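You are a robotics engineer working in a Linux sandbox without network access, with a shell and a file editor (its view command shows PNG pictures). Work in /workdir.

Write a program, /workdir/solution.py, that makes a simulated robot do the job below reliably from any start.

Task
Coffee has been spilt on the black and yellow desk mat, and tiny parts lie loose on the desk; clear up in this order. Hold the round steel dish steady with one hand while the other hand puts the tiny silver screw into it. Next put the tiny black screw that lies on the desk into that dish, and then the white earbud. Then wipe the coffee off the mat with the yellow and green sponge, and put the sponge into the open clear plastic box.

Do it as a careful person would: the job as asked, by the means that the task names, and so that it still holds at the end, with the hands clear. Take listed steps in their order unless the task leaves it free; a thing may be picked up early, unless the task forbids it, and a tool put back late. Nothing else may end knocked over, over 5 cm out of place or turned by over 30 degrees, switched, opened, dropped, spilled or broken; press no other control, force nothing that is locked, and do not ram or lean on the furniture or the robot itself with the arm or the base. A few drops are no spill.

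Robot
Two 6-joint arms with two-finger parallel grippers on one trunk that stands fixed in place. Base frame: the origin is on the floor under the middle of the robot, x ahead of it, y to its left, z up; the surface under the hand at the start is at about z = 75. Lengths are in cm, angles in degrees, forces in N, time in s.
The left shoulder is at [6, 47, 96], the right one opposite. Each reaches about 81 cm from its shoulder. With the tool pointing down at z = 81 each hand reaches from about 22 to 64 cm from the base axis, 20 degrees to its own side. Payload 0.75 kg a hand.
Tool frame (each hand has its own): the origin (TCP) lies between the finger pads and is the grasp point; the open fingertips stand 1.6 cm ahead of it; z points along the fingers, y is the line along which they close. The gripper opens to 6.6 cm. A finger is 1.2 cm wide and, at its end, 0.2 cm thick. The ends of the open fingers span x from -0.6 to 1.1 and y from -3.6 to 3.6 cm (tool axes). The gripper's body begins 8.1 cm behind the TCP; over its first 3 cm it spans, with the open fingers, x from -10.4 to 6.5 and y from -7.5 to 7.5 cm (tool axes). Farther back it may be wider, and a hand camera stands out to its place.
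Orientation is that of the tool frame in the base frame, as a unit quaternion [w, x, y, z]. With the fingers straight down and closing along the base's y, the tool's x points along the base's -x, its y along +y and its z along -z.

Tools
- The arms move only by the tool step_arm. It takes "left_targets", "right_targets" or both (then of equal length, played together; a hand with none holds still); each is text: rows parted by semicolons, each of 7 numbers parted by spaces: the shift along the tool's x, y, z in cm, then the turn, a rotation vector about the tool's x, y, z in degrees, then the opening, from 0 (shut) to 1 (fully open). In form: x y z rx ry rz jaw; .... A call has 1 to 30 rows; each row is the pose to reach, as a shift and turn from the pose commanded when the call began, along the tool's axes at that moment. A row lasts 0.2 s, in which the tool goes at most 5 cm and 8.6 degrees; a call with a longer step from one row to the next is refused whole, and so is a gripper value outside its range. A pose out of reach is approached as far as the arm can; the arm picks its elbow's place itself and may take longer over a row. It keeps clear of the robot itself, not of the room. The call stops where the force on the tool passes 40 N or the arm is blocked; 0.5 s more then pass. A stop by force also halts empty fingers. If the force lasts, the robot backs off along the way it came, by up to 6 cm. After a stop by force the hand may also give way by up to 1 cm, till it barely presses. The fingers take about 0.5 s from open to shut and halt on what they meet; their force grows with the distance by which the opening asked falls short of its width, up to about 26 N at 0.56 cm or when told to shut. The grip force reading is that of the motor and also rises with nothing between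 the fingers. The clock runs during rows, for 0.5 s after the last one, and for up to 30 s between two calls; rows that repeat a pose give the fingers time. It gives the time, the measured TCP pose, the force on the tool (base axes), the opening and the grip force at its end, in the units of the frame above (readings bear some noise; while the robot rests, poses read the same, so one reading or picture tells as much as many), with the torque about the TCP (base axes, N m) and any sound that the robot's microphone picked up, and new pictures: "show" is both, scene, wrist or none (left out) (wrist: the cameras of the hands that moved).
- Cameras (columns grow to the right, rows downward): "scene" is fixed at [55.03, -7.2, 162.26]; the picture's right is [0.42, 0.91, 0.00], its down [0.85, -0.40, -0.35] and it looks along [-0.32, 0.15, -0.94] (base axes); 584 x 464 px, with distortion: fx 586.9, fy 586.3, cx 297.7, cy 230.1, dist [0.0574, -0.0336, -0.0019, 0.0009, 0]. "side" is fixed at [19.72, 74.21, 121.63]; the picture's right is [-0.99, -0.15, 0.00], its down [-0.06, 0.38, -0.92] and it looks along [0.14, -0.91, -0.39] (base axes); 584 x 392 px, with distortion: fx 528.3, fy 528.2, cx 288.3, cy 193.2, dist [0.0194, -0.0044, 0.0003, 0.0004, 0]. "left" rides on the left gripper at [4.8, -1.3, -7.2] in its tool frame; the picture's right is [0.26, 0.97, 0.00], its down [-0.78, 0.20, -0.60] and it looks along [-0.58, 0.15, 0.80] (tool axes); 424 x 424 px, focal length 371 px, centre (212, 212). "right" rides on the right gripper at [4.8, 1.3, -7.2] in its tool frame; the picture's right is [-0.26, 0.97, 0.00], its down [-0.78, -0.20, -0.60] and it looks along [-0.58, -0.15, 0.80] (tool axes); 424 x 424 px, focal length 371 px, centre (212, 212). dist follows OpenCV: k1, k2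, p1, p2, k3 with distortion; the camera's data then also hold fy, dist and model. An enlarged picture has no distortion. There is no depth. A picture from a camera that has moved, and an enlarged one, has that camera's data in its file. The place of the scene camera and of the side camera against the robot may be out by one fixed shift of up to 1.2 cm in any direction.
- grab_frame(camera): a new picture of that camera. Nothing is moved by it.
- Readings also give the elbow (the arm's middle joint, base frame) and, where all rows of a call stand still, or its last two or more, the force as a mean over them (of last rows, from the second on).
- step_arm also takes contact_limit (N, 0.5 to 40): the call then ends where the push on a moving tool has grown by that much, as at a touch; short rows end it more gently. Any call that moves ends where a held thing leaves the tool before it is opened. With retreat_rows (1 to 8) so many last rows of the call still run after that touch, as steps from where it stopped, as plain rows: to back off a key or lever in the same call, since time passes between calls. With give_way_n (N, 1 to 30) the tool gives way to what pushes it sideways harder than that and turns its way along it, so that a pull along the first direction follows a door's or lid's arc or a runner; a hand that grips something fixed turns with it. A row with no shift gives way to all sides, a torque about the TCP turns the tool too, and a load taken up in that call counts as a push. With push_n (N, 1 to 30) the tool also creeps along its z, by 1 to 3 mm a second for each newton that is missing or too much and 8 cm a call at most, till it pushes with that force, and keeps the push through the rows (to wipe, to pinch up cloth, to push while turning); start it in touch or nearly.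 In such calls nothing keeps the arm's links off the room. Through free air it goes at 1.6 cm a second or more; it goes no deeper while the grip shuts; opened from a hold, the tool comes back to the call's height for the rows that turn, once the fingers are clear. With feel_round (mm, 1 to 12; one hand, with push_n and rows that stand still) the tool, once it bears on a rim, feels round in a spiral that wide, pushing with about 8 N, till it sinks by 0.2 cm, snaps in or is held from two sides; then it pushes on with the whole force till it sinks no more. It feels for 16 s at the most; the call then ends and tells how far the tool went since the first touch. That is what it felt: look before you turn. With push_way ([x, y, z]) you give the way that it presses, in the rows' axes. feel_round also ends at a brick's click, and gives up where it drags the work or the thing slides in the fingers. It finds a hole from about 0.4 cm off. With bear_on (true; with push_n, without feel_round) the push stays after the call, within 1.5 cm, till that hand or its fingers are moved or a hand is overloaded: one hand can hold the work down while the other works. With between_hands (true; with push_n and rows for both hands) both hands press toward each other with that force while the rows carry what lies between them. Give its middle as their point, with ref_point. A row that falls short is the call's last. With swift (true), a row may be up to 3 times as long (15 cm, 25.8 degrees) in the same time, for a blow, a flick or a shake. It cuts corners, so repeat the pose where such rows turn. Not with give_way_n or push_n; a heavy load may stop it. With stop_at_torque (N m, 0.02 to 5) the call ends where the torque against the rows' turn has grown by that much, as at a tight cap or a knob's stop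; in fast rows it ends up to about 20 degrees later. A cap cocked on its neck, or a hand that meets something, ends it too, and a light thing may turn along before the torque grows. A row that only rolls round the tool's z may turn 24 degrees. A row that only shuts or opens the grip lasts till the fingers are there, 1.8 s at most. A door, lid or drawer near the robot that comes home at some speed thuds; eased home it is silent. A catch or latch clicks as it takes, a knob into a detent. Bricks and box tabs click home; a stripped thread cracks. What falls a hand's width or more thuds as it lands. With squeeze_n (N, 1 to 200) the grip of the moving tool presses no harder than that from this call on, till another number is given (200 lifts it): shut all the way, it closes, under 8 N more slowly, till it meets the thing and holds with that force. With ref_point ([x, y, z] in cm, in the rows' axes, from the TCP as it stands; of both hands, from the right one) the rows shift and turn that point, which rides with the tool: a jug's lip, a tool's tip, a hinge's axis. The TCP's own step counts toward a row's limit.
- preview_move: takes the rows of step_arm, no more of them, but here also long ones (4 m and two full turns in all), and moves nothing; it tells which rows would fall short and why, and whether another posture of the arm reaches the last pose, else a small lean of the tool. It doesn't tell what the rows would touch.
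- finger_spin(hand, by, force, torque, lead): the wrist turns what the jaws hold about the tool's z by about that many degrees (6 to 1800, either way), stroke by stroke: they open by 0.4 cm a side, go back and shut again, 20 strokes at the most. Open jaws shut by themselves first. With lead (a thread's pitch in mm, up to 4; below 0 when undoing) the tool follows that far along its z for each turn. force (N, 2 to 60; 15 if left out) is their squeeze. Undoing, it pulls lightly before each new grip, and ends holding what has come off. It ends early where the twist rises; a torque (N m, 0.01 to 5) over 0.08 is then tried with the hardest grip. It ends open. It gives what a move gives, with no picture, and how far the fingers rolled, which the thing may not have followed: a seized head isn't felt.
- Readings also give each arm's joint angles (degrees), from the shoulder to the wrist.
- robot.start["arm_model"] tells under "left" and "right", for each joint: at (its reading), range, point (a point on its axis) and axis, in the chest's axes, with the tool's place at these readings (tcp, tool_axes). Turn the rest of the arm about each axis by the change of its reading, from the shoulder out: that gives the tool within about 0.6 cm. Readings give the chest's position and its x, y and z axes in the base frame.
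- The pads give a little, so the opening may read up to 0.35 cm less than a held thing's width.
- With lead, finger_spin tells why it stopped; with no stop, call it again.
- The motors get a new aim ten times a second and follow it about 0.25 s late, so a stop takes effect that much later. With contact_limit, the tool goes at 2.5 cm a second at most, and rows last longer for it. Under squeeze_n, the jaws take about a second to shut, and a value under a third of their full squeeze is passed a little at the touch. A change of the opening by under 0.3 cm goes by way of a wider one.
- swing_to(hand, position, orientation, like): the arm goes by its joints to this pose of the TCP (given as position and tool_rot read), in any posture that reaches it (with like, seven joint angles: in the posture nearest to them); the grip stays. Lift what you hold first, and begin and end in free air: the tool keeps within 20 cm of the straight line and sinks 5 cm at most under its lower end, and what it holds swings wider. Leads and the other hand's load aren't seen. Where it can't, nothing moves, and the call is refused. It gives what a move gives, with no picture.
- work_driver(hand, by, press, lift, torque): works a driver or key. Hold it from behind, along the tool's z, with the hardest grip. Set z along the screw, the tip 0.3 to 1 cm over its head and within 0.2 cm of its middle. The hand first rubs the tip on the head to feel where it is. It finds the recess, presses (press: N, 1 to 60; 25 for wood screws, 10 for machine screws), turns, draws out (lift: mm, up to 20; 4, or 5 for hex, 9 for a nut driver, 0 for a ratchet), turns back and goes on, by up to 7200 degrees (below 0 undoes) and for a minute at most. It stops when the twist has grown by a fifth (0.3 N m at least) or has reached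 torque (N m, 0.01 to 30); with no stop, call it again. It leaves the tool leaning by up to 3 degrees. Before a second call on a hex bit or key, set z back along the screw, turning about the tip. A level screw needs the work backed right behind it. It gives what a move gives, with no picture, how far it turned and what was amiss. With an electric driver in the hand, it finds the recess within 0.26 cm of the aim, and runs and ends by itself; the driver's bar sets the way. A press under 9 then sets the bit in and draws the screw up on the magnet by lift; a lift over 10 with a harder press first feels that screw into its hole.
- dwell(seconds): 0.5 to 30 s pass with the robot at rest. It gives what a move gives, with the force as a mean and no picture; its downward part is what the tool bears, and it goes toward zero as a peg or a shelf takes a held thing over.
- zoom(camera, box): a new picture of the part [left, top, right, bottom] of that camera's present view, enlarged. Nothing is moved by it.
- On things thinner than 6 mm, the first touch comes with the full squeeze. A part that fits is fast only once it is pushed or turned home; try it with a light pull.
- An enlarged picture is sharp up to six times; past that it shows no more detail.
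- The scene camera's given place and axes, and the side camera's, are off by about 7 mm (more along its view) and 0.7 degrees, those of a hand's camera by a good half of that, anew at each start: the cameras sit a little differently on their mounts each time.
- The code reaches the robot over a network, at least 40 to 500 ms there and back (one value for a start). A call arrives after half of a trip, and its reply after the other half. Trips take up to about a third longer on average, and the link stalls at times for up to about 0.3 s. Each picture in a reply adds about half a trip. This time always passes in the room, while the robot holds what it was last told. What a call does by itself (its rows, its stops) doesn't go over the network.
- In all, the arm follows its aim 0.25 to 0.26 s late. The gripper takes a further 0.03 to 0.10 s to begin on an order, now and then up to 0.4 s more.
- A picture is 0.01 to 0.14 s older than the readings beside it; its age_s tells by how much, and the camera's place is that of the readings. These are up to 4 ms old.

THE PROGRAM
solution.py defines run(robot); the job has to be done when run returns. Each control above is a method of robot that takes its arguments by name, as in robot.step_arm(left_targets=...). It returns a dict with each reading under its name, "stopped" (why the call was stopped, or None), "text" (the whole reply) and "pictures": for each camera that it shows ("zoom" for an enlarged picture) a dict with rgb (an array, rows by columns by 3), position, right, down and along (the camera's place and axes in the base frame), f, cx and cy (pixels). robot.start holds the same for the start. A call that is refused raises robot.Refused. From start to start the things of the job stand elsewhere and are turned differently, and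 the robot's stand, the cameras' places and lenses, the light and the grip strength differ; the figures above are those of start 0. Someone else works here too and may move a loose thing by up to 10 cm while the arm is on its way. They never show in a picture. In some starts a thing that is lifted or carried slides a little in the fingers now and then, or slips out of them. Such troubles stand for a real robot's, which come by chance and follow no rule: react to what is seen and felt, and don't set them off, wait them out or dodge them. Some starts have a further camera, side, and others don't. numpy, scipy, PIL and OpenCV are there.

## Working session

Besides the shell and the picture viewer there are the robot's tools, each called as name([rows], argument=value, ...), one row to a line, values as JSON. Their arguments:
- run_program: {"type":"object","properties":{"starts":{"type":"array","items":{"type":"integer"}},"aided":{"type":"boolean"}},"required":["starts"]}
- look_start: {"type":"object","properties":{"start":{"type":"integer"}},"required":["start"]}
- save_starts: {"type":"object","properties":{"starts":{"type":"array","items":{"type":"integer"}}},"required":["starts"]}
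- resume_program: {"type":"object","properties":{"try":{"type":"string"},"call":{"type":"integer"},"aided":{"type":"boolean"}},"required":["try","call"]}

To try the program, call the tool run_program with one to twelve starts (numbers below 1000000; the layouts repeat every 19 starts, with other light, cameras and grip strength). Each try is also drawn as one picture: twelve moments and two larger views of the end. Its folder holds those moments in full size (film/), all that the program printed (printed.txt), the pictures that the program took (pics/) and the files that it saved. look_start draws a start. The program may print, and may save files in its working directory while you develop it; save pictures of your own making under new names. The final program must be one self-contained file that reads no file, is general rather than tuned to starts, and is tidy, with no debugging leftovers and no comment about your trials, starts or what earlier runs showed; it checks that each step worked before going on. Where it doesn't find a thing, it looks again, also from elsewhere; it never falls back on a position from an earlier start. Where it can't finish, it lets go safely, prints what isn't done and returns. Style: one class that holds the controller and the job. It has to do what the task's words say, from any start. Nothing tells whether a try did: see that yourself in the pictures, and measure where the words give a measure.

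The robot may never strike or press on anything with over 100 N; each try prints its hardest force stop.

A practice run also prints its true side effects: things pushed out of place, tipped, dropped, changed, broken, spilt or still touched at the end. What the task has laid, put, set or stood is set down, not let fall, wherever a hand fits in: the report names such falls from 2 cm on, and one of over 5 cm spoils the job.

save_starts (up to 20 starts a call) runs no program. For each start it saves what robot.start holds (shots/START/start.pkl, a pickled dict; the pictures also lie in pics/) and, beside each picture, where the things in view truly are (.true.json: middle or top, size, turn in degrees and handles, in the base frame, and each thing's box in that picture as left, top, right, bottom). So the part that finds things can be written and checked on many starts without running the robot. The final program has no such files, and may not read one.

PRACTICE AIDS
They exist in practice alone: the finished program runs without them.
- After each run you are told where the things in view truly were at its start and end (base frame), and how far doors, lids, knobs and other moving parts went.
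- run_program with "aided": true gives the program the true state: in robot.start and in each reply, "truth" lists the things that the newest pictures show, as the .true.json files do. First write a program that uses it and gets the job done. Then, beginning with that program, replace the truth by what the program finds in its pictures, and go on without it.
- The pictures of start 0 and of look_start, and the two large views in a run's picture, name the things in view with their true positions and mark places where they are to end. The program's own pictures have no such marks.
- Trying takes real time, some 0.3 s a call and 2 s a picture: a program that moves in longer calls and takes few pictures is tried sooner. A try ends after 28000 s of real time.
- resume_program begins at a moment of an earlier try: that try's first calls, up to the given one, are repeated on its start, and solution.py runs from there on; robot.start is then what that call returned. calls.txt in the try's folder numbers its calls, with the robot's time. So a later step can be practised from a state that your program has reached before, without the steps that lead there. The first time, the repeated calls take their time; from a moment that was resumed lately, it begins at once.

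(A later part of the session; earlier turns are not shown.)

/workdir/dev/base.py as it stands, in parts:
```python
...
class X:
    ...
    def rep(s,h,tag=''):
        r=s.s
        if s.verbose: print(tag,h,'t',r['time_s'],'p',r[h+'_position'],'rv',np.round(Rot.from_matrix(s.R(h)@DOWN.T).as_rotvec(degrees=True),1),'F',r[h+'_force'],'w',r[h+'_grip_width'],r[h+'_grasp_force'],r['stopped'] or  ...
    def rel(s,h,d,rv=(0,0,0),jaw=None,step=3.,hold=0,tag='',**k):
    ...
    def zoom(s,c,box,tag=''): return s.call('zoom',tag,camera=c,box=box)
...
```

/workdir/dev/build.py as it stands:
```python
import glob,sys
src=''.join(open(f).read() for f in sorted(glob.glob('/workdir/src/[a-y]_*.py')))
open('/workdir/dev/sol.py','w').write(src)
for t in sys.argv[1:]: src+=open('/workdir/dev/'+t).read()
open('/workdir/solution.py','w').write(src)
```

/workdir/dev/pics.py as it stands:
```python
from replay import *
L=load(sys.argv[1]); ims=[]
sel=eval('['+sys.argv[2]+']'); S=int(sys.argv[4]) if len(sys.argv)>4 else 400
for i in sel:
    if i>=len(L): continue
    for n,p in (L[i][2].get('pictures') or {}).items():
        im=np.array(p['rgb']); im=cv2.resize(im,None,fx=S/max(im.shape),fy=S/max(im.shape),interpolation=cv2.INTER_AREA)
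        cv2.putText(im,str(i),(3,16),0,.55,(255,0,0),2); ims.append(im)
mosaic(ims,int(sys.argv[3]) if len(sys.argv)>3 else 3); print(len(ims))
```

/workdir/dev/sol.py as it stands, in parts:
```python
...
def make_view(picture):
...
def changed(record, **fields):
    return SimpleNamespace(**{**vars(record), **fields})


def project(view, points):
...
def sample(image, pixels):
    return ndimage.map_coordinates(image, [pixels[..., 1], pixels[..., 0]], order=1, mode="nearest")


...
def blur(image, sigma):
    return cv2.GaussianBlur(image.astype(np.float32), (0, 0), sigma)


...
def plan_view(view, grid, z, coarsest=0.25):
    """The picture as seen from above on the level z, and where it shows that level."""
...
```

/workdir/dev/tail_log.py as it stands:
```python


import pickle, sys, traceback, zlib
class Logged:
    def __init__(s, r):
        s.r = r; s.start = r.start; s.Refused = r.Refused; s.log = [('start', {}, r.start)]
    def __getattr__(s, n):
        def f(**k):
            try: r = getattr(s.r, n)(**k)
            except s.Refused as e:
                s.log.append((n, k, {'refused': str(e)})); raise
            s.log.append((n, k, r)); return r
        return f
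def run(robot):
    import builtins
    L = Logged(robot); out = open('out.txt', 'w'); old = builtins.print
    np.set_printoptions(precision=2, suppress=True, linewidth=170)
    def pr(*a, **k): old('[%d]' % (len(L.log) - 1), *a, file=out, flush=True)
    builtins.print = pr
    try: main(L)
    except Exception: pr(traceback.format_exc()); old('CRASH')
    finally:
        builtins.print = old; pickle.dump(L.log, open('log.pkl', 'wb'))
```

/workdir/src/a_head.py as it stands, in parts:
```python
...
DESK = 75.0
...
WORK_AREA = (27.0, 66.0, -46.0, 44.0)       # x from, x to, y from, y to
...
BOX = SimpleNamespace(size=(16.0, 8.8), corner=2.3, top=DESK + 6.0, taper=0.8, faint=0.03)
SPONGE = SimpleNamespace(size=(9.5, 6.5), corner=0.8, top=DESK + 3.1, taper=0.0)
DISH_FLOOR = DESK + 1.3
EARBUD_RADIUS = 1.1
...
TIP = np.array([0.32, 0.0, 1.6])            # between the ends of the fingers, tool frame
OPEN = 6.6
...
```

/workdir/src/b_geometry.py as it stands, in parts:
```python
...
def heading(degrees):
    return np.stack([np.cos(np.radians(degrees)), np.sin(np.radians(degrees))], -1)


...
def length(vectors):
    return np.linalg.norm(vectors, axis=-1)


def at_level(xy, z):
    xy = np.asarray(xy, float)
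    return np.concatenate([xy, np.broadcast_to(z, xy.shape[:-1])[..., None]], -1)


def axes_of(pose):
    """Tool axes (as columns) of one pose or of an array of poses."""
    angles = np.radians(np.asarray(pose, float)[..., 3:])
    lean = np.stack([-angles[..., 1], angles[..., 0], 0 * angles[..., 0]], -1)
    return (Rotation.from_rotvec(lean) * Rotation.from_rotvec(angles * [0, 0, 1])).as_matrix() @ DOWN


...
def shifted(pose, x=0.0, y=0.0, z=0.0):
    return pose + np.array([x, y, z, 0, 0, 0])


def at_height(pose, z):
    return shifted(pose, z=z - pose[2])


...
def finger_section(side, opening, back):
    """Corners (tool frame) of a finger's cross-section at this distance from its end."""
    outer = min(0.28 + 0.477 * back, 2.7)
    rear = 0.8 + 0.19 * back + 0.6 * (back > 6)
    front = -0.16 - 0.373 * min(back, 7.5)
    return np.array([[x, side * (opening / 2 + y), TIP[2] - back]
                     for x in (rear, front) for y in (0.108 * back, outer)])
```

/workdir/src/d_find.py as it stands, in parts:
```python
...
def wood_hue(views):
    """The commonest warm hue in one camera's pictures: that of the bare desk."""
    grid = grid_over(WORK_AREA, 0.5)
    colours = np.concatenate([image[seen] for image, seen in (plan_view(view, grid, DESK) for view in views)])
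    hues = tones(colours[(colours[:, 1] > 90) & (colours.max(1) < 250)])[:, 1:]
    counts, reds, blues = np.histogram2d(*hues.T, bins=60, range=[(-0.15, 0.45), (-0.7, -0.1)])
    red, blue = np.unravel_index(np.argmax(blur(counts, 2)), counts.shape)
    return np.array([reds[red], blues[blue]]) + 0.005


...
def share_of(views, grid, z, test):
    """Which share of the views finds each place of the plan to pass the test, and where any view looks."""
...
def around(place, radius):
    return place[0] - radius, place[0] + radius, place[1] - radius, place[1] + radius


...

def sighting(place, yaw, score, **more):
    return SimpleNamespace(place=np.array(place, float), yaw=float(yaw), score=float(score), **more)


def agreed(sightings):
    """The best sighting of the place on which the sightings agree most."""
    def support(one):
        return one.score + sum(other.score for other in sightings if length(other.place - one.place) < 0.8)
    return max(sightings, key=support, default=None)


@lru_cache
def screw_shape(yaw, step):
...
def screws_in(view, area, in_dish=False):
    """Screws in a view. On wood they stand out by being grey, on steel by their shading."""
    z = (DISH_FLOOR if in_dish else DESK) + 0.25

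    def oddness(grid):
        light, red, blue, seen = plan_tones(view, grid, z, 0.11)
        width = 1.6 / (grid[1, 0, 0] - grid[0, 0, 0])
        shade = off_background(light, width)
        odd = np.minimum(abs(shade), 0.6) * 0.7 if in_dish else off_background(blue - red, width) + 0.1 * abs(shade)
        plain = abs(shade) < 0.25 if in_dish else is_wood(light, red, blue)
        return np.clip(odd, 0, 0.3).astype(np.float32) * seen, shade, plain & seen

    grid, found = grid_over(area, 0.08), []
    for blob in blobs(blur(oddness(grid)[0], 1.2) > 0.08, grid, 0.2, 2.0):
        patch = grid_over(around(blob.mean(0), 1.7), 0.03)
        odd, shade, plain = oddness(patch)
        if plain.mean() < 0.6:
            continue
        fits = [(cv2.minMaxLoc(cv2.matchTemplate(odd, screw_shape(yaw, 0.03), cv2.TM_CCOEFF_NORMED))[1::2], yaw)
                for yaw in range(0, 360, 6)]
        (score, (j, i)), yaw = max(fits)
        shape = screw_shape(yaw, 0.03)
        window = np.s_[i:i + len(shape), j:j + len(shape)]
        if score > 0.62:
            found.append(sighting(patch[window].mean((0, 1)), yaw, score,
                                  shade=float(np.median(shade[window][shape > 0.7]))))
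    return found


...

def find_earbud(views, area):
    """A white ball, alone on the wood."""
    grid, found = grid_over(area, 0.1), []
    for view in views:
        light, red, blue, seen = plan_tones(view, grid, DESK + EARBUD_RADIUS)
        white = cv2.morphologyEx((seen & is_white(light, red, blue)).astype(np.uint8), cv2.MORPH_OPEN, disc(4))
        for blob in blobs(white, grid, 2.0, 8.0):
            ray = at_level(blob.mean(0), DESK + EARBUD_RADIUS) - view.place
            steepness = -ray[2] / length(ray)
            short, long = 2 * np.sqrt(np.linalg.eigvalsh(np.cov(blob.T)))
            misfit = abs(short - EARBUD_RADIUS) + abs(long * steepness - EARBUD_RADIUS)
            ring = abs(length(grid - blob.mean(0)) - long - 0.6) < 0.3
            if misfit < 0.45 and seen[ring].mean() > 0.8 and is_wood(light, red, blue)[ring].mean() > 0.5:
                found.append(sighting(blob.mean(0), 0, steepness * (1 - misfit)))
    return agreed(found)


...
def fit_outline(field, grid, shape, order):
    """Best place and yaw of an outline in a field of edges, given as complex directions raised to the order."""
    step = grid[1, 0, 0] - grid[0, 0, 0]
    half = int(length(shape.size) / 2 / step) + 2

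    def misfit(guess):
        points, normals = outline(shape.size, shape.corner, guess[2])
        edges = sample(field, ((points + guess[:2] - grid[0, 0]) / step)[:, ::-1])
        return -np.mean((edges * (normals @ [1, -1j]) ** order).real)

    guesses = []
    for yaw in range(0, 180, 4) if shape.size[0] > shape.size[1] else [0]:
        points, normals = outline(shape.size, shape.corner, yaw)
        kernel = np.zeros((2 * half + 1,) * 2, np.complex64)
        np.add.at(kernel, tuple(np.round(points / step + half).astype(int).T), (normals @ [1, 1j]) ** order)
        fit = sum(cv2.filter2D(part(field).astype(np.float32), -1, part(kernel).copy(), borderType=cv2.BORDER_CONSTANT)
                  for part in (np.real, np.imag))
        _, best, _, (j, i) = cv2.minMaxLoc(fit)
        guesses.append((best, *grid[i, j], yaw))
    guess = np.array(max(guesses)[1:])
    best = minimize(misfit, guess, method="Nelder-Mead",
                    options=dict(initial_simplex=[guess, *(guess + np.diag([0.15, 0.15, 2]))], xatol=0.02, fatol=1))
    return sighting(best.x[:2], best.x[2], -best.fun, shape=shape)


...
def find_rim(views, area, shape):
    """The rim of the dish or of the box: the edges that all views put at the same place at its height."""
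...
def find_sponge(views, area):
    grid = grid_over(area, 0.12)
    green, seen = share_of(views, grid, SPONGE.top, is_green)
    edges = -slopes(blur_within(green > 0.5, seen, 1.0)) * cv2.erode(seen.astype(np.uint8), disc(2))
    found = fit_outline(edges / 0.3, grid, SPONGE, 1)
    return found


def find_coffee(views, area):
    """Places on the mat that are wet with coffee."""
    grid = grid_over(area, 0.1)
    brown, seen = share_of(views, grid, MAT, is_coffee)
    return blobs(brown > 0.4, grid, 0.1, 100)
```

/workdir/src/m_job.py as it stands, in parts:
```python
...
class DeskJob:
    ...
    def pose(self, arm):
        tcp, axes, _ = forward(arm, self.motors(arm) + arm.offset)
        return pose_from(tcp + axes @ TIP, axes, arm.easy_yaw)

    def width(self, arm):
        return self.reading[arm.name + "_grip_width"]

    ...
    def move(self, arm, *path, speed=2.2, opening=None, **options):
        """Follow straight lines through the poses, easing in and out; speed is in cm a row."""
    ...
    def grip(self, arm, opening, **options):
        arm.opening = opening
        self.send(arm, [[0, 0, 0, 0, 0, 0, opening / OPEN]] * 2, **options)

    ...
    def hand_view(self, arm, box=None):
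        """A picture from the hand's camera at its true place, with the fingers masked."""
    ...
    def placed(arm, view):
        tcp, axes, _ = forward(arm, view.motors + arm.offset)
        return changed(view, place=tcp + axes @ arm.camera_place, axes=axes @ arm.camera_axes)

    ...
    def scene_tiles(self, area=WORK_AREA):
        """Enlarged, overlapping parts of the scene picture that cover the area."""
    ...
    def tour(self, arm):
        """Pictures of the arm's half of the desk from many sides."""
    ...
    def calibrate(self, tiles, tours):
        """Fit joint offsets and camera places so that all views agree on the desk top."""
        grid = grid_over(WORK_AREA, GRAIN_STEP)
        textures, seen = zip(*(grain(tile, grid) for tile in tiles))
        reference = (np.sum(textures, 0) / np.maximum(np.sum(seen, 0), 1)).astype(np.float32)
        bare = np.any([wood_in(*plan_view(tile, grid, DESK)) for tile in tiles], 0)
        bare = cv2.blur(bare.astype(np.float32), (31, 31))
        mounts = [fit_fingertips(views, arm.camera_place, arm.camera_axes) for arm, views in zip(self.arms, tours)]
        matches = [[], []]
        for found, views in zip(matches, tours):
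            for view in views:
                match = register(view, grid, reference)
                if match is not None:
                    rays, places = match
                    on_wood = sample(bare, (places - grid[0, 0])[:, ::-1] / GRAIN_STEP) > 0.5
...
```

```bash
cd /workdir; python3 - <<'E'
s=open('/workdir/src/a_head.py').read()
s=s.replace("DISH_FLOOR = DESK","""EARBUD = SimpleNamespace(size=(2.5, 2.5), corner=1.25, top=DESK + 2.1, taper=0.0)
SCREW = SimpleNamespace(size=(1.6, 0.6), corner=0.3, top=DESK + 0.6, taper=0.0)
DISH_FLOOR = DESK""")
open('/workdir/src/a_head.py','w').write(s)

s=open('/workdir/src/d_find.py').read()
a=s.index("def sighting("); b=s.index("@lru_cache")
s=s[:a]+'''def sighting(shape, place, yaw, score, shade=0.0):
    return SimpleNamespace(shape=shape, place=np.array(place, float), yaw=float(yaw), score=float(score), shade=shade)


def merged(sightings):
    """One sighting for each place at which there are any, the best supported first."""
    groups = []
    for one in sorted(sightings, key=lambda one: -one.score):
        group = next((group for group in groups if length(group[0].place - one.place) < 0.7), [])
        if not group:
            groups.append(group)
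        group.append(one)
    found = []
    for group in groups:
        weights = np.array([one.score for one in group])
        ways = np.exp(1j * np.radians([one.yaw for one in group]))
        axis = np.sqrt(weights @ ways ** 2)
        yaw = np.angle(axis, deg=True) + 180 * ((weights @ ways / axis).real < 0)
        place = np.average([one.place for one in group], 0, weights)
        found.append(sighting(group[0].shape, place, yaw, weights.sum(), np.median([one.shade for one in group])))
    return sorted(found, key=lambda one: -one.score)


'''+s[b:]
a=s.index("        if score > 0.62:"); b=s.index("def find_earbud")
s=s[:a]+'''        place = patch[window].mean((0, 1))
        ends = ((place + 1.1 * heading([yaw, yaw + 180]) - patch[0, 0]) / 0.03)[:, ::-1]
        if score > 0.66 and sample(blur(plain, 3), ends).max() > 0.85:
            found.append(sighting(SCREW, place, yaw, (score - 0.6) / 0.3, np.median(shade[window][shape > 0.7])))
    return found


def find_screw(views, area, black, in_dish=False):
    screws = merged([screw for view in views for screw in screws_in(view, area, in_dish)])
    return next((screw for screw in screws if (screw.shade < -0.55) == black), None)


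'''+s[b:]
s=s.replace("sighting(blob.mean(0), 0, steepness * (1 - misfit)))\n    return agreed(found)","sighting(EARBUD, blob.mean(0), 0, steepness * (1 - misfit)))\n    return next(iter(merged(found)), None)")
s=s.replace("sighting(best.x[:2], best.x[2], -best.fun, shape=shape)","sighting(shape, best.x[:2], best.x[2], -best.fun)")
open('/workdir/src/d_find.py','w').write(s)
E
cat >> src/b_geometry.py <<'E'


@lru_cache
def hand_balls(opening):
    """Balls (x, y, z from the tip in tool axes, and radius) that outline the fingers and the hand."""
    balls = []
    for side, back in product((-1, 1), (0, 0.6, 1.3, 2, 2.7, 3.3, 3.9, 4.5, 5.1, 6, 7.5, 9)):
        corners = finger_section(side, opening, back)
        balls += [[*point, 0] for point in (corners[1], corners[3], corners[[1, 3]].mean(0), corners[2])]
    balls += [[x, y, -8.9, 1.6] for x, y in product((-1.5, 1.5), np.linspace(-6.2, 6.2, 6))]
    balls += [[5.2, y, -8.6, 1.5] for y in (-1.3, 1.3)]
    balls += [[x, 0, -11.3, 2.9] for x in (-9.3, -5.5, 3)]
    balls += [[0, 0, z, 4.0] for z in (-13, -16.5, -20, -23)]
    return np.array(balls) - [*TIP, 0]


def hand_at(poses, opening):
    """The hand's balls in the base frame, for one pose or for an array of poses."""
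    balls = hand_balls(opening)
    centres = poses[..., None, :3] + balls[:, :3] @ axes_of(poses).swapaxes(-1, -2)
    return at_level(centres, balls[:, 3])


def resting_on(poses, opening, z):
    """The poses, raised or lowered till the lowest corner of a finger is at height z."""
    balls = hand_at(poses, opening)
    return poses + np.multiply.outer(z - balls[..., 2].min(-1), [0, 0, 1, 0, 0, 0])


def gap_to_thing(balls, thing):
    """Room between the balls and a thing, taken as a solid prism that tapers downward."""
    shape = thing.shape
    flat = (balls[..., :2] - thing.place) @ np.transpose([heading(thing.yaw), heading(thing.yaw + 90)])
    flat = abs(flat) - np.array(shape.size) / 2 + shape.corner
    above = balls[..., 2] - shape.top - 0.1
    beside = length(np.maximum(flat, 0)) + np.minimum(flat.max(-1), 0) - shape.corner
    beside = beside + 0.7 * shape.taper * np.maximum(-above, 0) / (shape.top - DESK)
    gap = np.hypot(np.maximum(beside, 0), np.maximum(above, 0)) + np.minimum(np.maximum(beside, above), 0)
    return (gap - balls[..., 3]).min(-1)


def gap_to_balls(balls, others):
    gaps = [cKDTree(others[others[:, 3] == radius, :3]).query(balls[..., :3])[0] - radius
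            for radius in np.unique(others[:, 3])]
    return (np.min(gaps, 0) - balls[..., 3]).min(-1)
E
python3 - <<'E'
s=open('/workdir/src/m_job.py').read()
s=s.replace("bare = np.any([wood_in(*plan_view(tile, grid, DESK)) for tile in tiles], 0)\n        bare = cv2.blur(bare.astype(np.float32), (31, 31))","bare = cv2.blur(share_of(tiles, grid, DESK, is_wood)[0], (31, 31))")
open('/workdir/src/m_job.py','w').write(s)
E
cat > dev/tail_x1.py <<'E'
def tr(j,name,k=0):
    T=j.robot.grab_frame(camera='scene')['truth']
    T=[t for t in T if t['name']==name]
    return T[k] if len(T)>k else None
def snap(j,p,cam='side',r=50):
    if cam not in j.robot.start['pictures']: cam='scene'
    v=make_view(j.robot.start['pictures'][cam]); u=project(v,np.array(p[:3],float)); h,w=v.rgb.shape[:2]
    u=np.clip(u,r,[w-r,h-r])
    j.robot.zoom(camera=cam,box=[int(x) for x in (*(u-r),*(u+r))])
def st(j,a,tag=''):
    r=j.reading; print(tag,j.pose(a),r[a.name+'_force'],j.width(a),r[a.name+'_grasp_force'],r['stopped'])
def setup(robot):
    j=DeskJob(robot)
    for a in j.arms: j.move(a,a.home)
    tours=[j.tour(a) for a in j.arms]; tiles=j.scene_tiles(); j.W={}
    for vs in (tiles,*tours):
        j.W[vs[0].camera]=w=wood_hue(vs)
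        for v in vs: v.wood=w
    print(j.calibrate(tiles,tours))
    j.V=[changed(v,place=j.scene.place,axes=j.scene.axes) for v in tiles]+[j.placed(a,v) for a,vs in zip(j.arms,tours) for v in vs]
    return j
def hv(j,a): return changed(j.hand_view(a),wood=j.W[a.name])
E
cat > dev/tail_x2.py <<'E'
def main(robot):
    j=setup(robot); a=j.left
    t=find_sponge(j.V,WORK_AREA); box=find_rim(j.V,WORK_AREA,BOX); cof=max(find_coffee(j.V,WORK_AREA),key=len).mean(0); print(t,box,cof)
    yaw=(t.yaw+135)%180-135
    p=np.array([*t.place,76.3,0,0,yaw])
    j.move(a,at_height(p,90),opening=OPEN); j.move(a,shifted(at_height(p,84),*(-4*heading(yaw))),speed=1); t=find_sponge([hv(j,a)],around(t.place,12)); print(t)
    yaw=(t.yaw+135)%180-135; p=np.array([*(t.place-1.5*heading(yaw)),76.2,0,0,yaw]); s=heading(yaw+90)
    def tilted(angle,out,z):
        r=np.radians(angle); return np.r_[p[:2]+s*(3.3+out-3.3*np.cos(r)),z+3.3*np.sin(r),s*angle,yaw]
    j.move(a,tilted(18,.7,79.5),speed=1); j.move(a,tilted(18,.7,77.1),speed=1); st(j,a); snap(j,p)
    j.move(a,tilted(18,-.5,77.1),speed=.5); st(j,a); j.hand_view(a)
    j.move(a,tilted(0,-.5,77.1),speed=.5); st(j,a); j.hand_view(a); snap(j,p)
    p=tilted(0,-.5,76.2)
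    j.move(a,p,speed=.5); st(j,a); j.hand_view(a); snap(j,p); print(tr(j,'sponge'))
    for o in (6,5,4):
        j.grip(a,o); st(j,a,o); 
    j.hand_view(a); snap(j,p)
    j.move(a,at_height(p,80),speed=1); st(j,a); snap(j,p); print(tr(j,'sponge'))
    q=np.array([*cof,80,0,0,0])
    q=shifted(q,x=-1,y=-3)
    j.move(a,q); j.move(a,at_height(q,78),speed=1); st(j,a)
    q=at_height(q,76.1)
    for k in range(3):
        j.move(a,q,speed=.5,free=False); st(j,a)
        j.move(a,shifted(q,y=6),speed=.8,free=False); st(j,a); snap(j,q)
        j.move(a,at_height(q,84),speed=1); j.move(a,shifted(q,x=-10,z=12,y=15)); snap(j,at_height(q,75),'scene')
        j.move(a,at_height(q,82)); j.move(a,at_height(q,78),speed=1)
    j.move(a,at_height(q,86),speed=1)
    yaw=(box.yaw+135)%180-135
    b=np.array([*(box.place-1.5*heading(yaw)),86,0,0,yaw])
    j.move(a,b); j.move(a,at_height(b,83.5),speed=1); j.hand_view(a); st(j,a)
    j.move(a,at_height(b,80.3),speed=.7); st(j,a); snap(j,at_height(b,79)); j.hand_view(a); print(tr(j,'sponge'))
    for o in (6,6.3,6.6):
        j.grip(a,o); st(j,a); snap(j,at_height(b,79)); print(tr(j,'sponge'))
    j.move(a,at_height(b,86),speed=.7); st(j,a); snap(j,at_height(b,79)); j.hand_view(a); print(tr(j,'sponge'))
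    j.move(a,a.home)
E
cd dev; python3 build.py tail_log.py tail_x1.py tail_x2.py
```

```text
(no output)
```

run_program(starts=[0], aided=true)

```text
start 0: the program ran to its end; ended at 229 s after 128 calls; force stops 0; side effects: screw tub was pushed out of place; screw tub is still touched; sponge is still touched; picture: runs/010_start0/film.png
truly, at the start (base frame, cm): steel parts dish middle [35.8, -5.2, 77.1], turned -88.0 degrees; case screw middle [32.3, 5.0, 75.3], turned -10.0 degrees; parts dish top [35.8, -5.2, 76.4], turned -88.0 degrees; case screw middle [45.9, 0.1, 75.3], turned -25.0 degrees; earbud middle [48.0, -6.5, 76.1], turned -28.0 degrees; sponge middle [37.9, 14.1, 76.6]; screw tub top [50.0, 11.0, 75.4], turned -90.0 degrees; parts box middle [50.0, 11.0, 78.0], turned -90.0 degrees; soldering iron middle [62.2, -7.8, 78.8], turned -90.0 degrees; iron stand middle [62.2, -8.2, 77.3], turned -90.0 degrees; circuit board middle [60.6, -23.2, 76.0], turned -86.0 degrees; video adapter cover middle [34.3, 42.9, 77.6], turned -37.0 degrees; soldering station switch middle [68.7, 4.6, 82.0], turned to -0.0 degrees (shut 0.0, open 44.0); circuit board middle [60.6, -32.2, 76.0], turned -114.0 degrees; opened home computer middle [45.3, 51.0, 78.9], turned -37.0 degrees; temperature dial middle [68.8, 6.6, 78.1], turned to 0.0 degrees (shut 0.0, open 270.0)
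truly, at the end (base frame, cm): steel parts dish middle [35.8, -5.2, 77.1], turned -88.0 degrees; case screw middle [32.3, 5.0, 75.3], turned -10.0 degrees; parts dish top [35.8, -5.2, 76.4], turned -88.0 degrees; case screw middle [45.9, 0.1, 75.3], turned -25.0 degrees; earbud middle [48.0, -6.5, 76.1], turned -28.0 degrees; sponge middle [29.8, 47.3, 99.8]; screw tub top [29.9, 47.2, 97.1], turned -20.0 degrees; parts box middle [29.8, 47.2, 99.7], turned -20.0 degrees; video adapter cover middle [34.3, 42.9, 77.6], turned -37.0 degrees; opened home computer middle [45.3, 51.0, 78.9], turned -37.0 degrees; desk mat middle [49.9, 65.0, 75.1], turned -90.0 degrees; memory chip middle [57.9, -48.9, 75.3], turned -102.0 degrees; memory chip middle [58.4, -43.8, 75.3], turned -66.0 degrees; solder wick middle [59.5, -38.5, 75.4], turned -115.0 degrees; memory chip middle [62.2, -46.2, 75.3], turned -128.0 degrees
truly, parts that move: soldering station switch turns from 0 (shut) to 44 (open) degrees: -0 at the start, -0 to -0 on the way, -0 at the end; temperature dial turns from 0 (shut) to 270 (open) degrees: 0 at the start, 0 to 0 on the way, 0 at the end; right key slides from 0 (shut) to 4 (open) mm: -0 at the start, -0 to -0 on the way, -0 at the end; down key slides from 0 (shut) to 4 (open) mm: -0 at the start, -0 to -0 on the way, -0 at the end; left key slides from 0 (shut) to 4 (open) mm: -0 at the start, -0 to -0 on the way, -0 at the end
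```

```bash
cd /workdir; sed 's/shape=namespace([^)]*)[^)]*), //g' runs/010_start0/out.txt | cut -c1-200; cd dev; python3 pics.py 010_start0 '65,70,73,79,81,87,90,98,106,113,114,117,123,126' 4 380
```

```text
[57] True
[57] namespace(place=array([37.65, 14.33]), yaw=8.20460960837255, score=0.7773033292015056, shade=0.0) namespace(place=array([49.69, 11.42]), yaw=90.28116977876562, score=0.7270716575659435, shade=0.0
[60] namespace(place=array([37.53, 14.39]), yaw=8.114480821596288, score=0.7554350035259768, shade=0.0)
[62]  [35.89 15.25 77.96 -2.58 17.31  8.59] [2.0, -0.3, 5.5] 6.59 0.0 None
[64]  [35.93 13.87 77.98 -2.35 17.61  8.02] [-9.1, 9.0, 3.1] 6.59 0.0 None
[66]  [36.11 13.69 77.06  0.05  0.35  8.1 ] [-10.2, 11.9, 3.1] 6.59 0.1 None
[69]  [36.1  13.63 76.18  0.2   0.15  7.97] [-9.5, 9.7, 5.3] 6.59 0.1 None
[72] {'name': 'sponge', 'centre': [38.0, 13.6, 76.6], 'corners': [[43.0, 11.6, 77.9], [41.8, 17.5, 75.3], [33.0, 15.7, 75.3], [34.2, 9.8, 75.3]], 'top_z': 78.2}
[73] 6 [36.27 13.52 76.18 -0.27 -0.02  8.09] [-3.4, 4.4, 5.2] 5.94 2.0 None
[74] 5 [36.29 13.45 76.15 -0.4   0.2   8.09] [-1.5, 2.3, 4.8] 5.1 3.2 None
[75] 4 [36.26 13.49 76.17 -0.26 -0.02  7.98] [-4.9, 5.6, 0.0] 4.26 5.9 stopped in row 2 (left hand): the held thing left the tool; the commanded pose is now the measured one
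[78]  [36.26 13.58 80.58 -0.63  0.33  8.23] [1.1, -1.4, -8.6] 4.12 5.6 None
[80] {'name': 'sponge', 'centre': [38.1, 13.5, 80.8], 'corners': [[43.1, 11.4, 82.0], [41.8, 17.4, 79.5], [33.4, 15.8, 79.6], [34.6, 9.8, 79.7]], 'top_z': 82.5}
[82]  [36.5  23.93 77.82  0.14 -0.44  0.03] [-0.3, -0.2, 5.8] 4.12 5.4 None
[83]  [36.57 23.71 76.25 -0.03  0.19 -0.73] [1.8, -0.9, 10.4] 4.14 6.4 None
[84]  [36.79 29.51 76.54 -0.5   0.53 -0.46] [11.4, -8.0, -5.5] 4.13 6.2 None
[91]  [36.61 23.71 76.29 -0.17  0.06 -0.04] [2.1, -0.3, 9.7] 4.14 7.1 None
[92]  [36.74 29.48 76.54 -0.38  0.65 -0.35] [11.5, -9.0, -5.7] 4.13 6.1 None
[99]  [36.55 23.74 76.28 -0.04  0.19 -0.27] [-0.1, 0.4, 9.8] 4.14 6.6 None
[100]  [36.69 29.5  76.56 -0.51  0.64  0.12] [11.1, -8.2, -5.9] 4.13 6.3 None
[110]  [ 49.7   12.83  83.46  -0.12   0.09 -89.65] [4.0, -2.2, 4.6] 4.12 6.1 None
[111]  [ 49.67  12.88  80.32  -0.08  -0.04 -90.03] [4.6, -3.7, 4.5] 4.12 6.2 None
[114] {'name': 'sponge', 'centre': [50.0, 10.9, 80.5], 'corners': [[53.1, 6.5, 81.7], [53.0, 15.2, 79.4], [46.8, 14.9, 79.5], [47.1, 6.3, 81.6]], 'top_z': 82.3}
[115]  [ 49.66  12.88  80.21   0.17   0.21 -90.12] [0.2, -0.9, 4.5] 6.02 0.0 None
[117] {'name': 'sponge', 'centre': [49.9, 10.9, 78.1], 'corners': [[52.9, 6.3, 78.8], [52.9, 15.6, 78.1], [47.0, 15.6, 77.4], [47.0, 6.3, 78.0]], 'top_z': 80.8}
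[118]  [ 49.63  12.92  80.13   0.17   0.05 -90.12] [-2.8, 2.6, 3.6] 6.31 0.0 None
[120] {'name': 'sponge', 'centre': [50.0, 11.0, 78.0], 'corners': [[52.9, 6.3, 78.7], [53.1, 15.6, 78.0], [47.2, 15.7, 77.3], [47.0, 6.4, 78.1]], 'top_z': 80.6}
[121]  [ 49.62  12.93  80.11   0.17   0.05 -90.12] [-8.2, 6.1, 3.1] 6.48 0.0 None
[123] {'name': 'sponge', 'centre': [50.1, 11.0, 78.0], 'corners': [[52.9, 6.3, 78.7], [53.2, 15.6, 78.0], [47.2, 15.8, 77.3], [47.0, 6.5, 78.1]], 'top_z': 80.6}
[124]  [ 49.63  12.94  85.53   0.46  -0.15 -90.11] [2.9, -2.5, -9.1] 6.48 0.1 None
[127] {'name': 'sponge', 'centre': [50.1, 11.0, 83.5], 'corners': [[52.9, 6.3, 84.1], [53.2, 15.6, 83.5], [47.2, 15.8, 82.9], [47.0, 6.5, 83.6]], 'top_z': 86.1}
8
```

View /workdir/view/a.png

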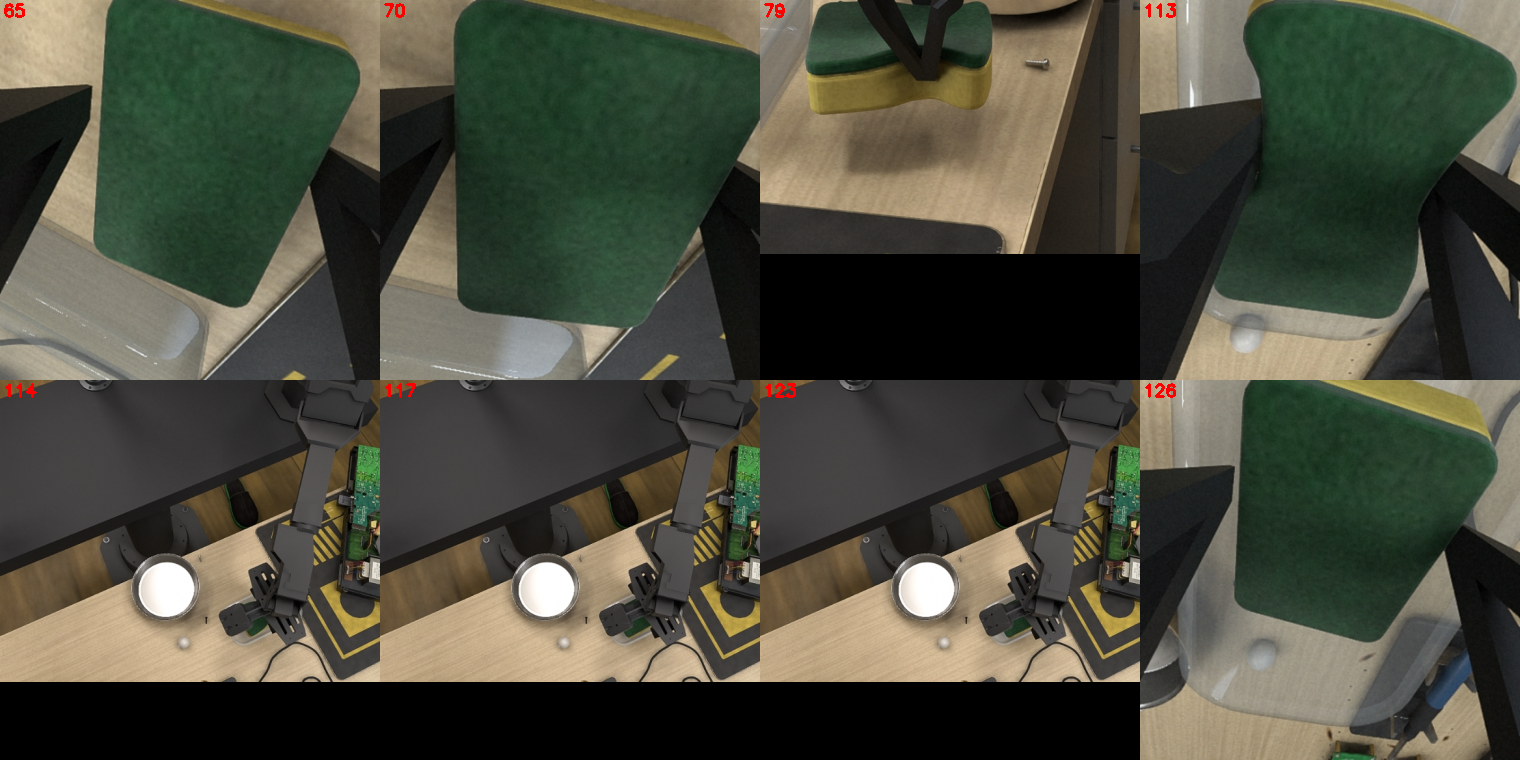

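```bash
cd /workdir/dev; python3 pics.py 010_start0 '85,88,96,104,112,116,122,125' 4 400
```

```text
8
```

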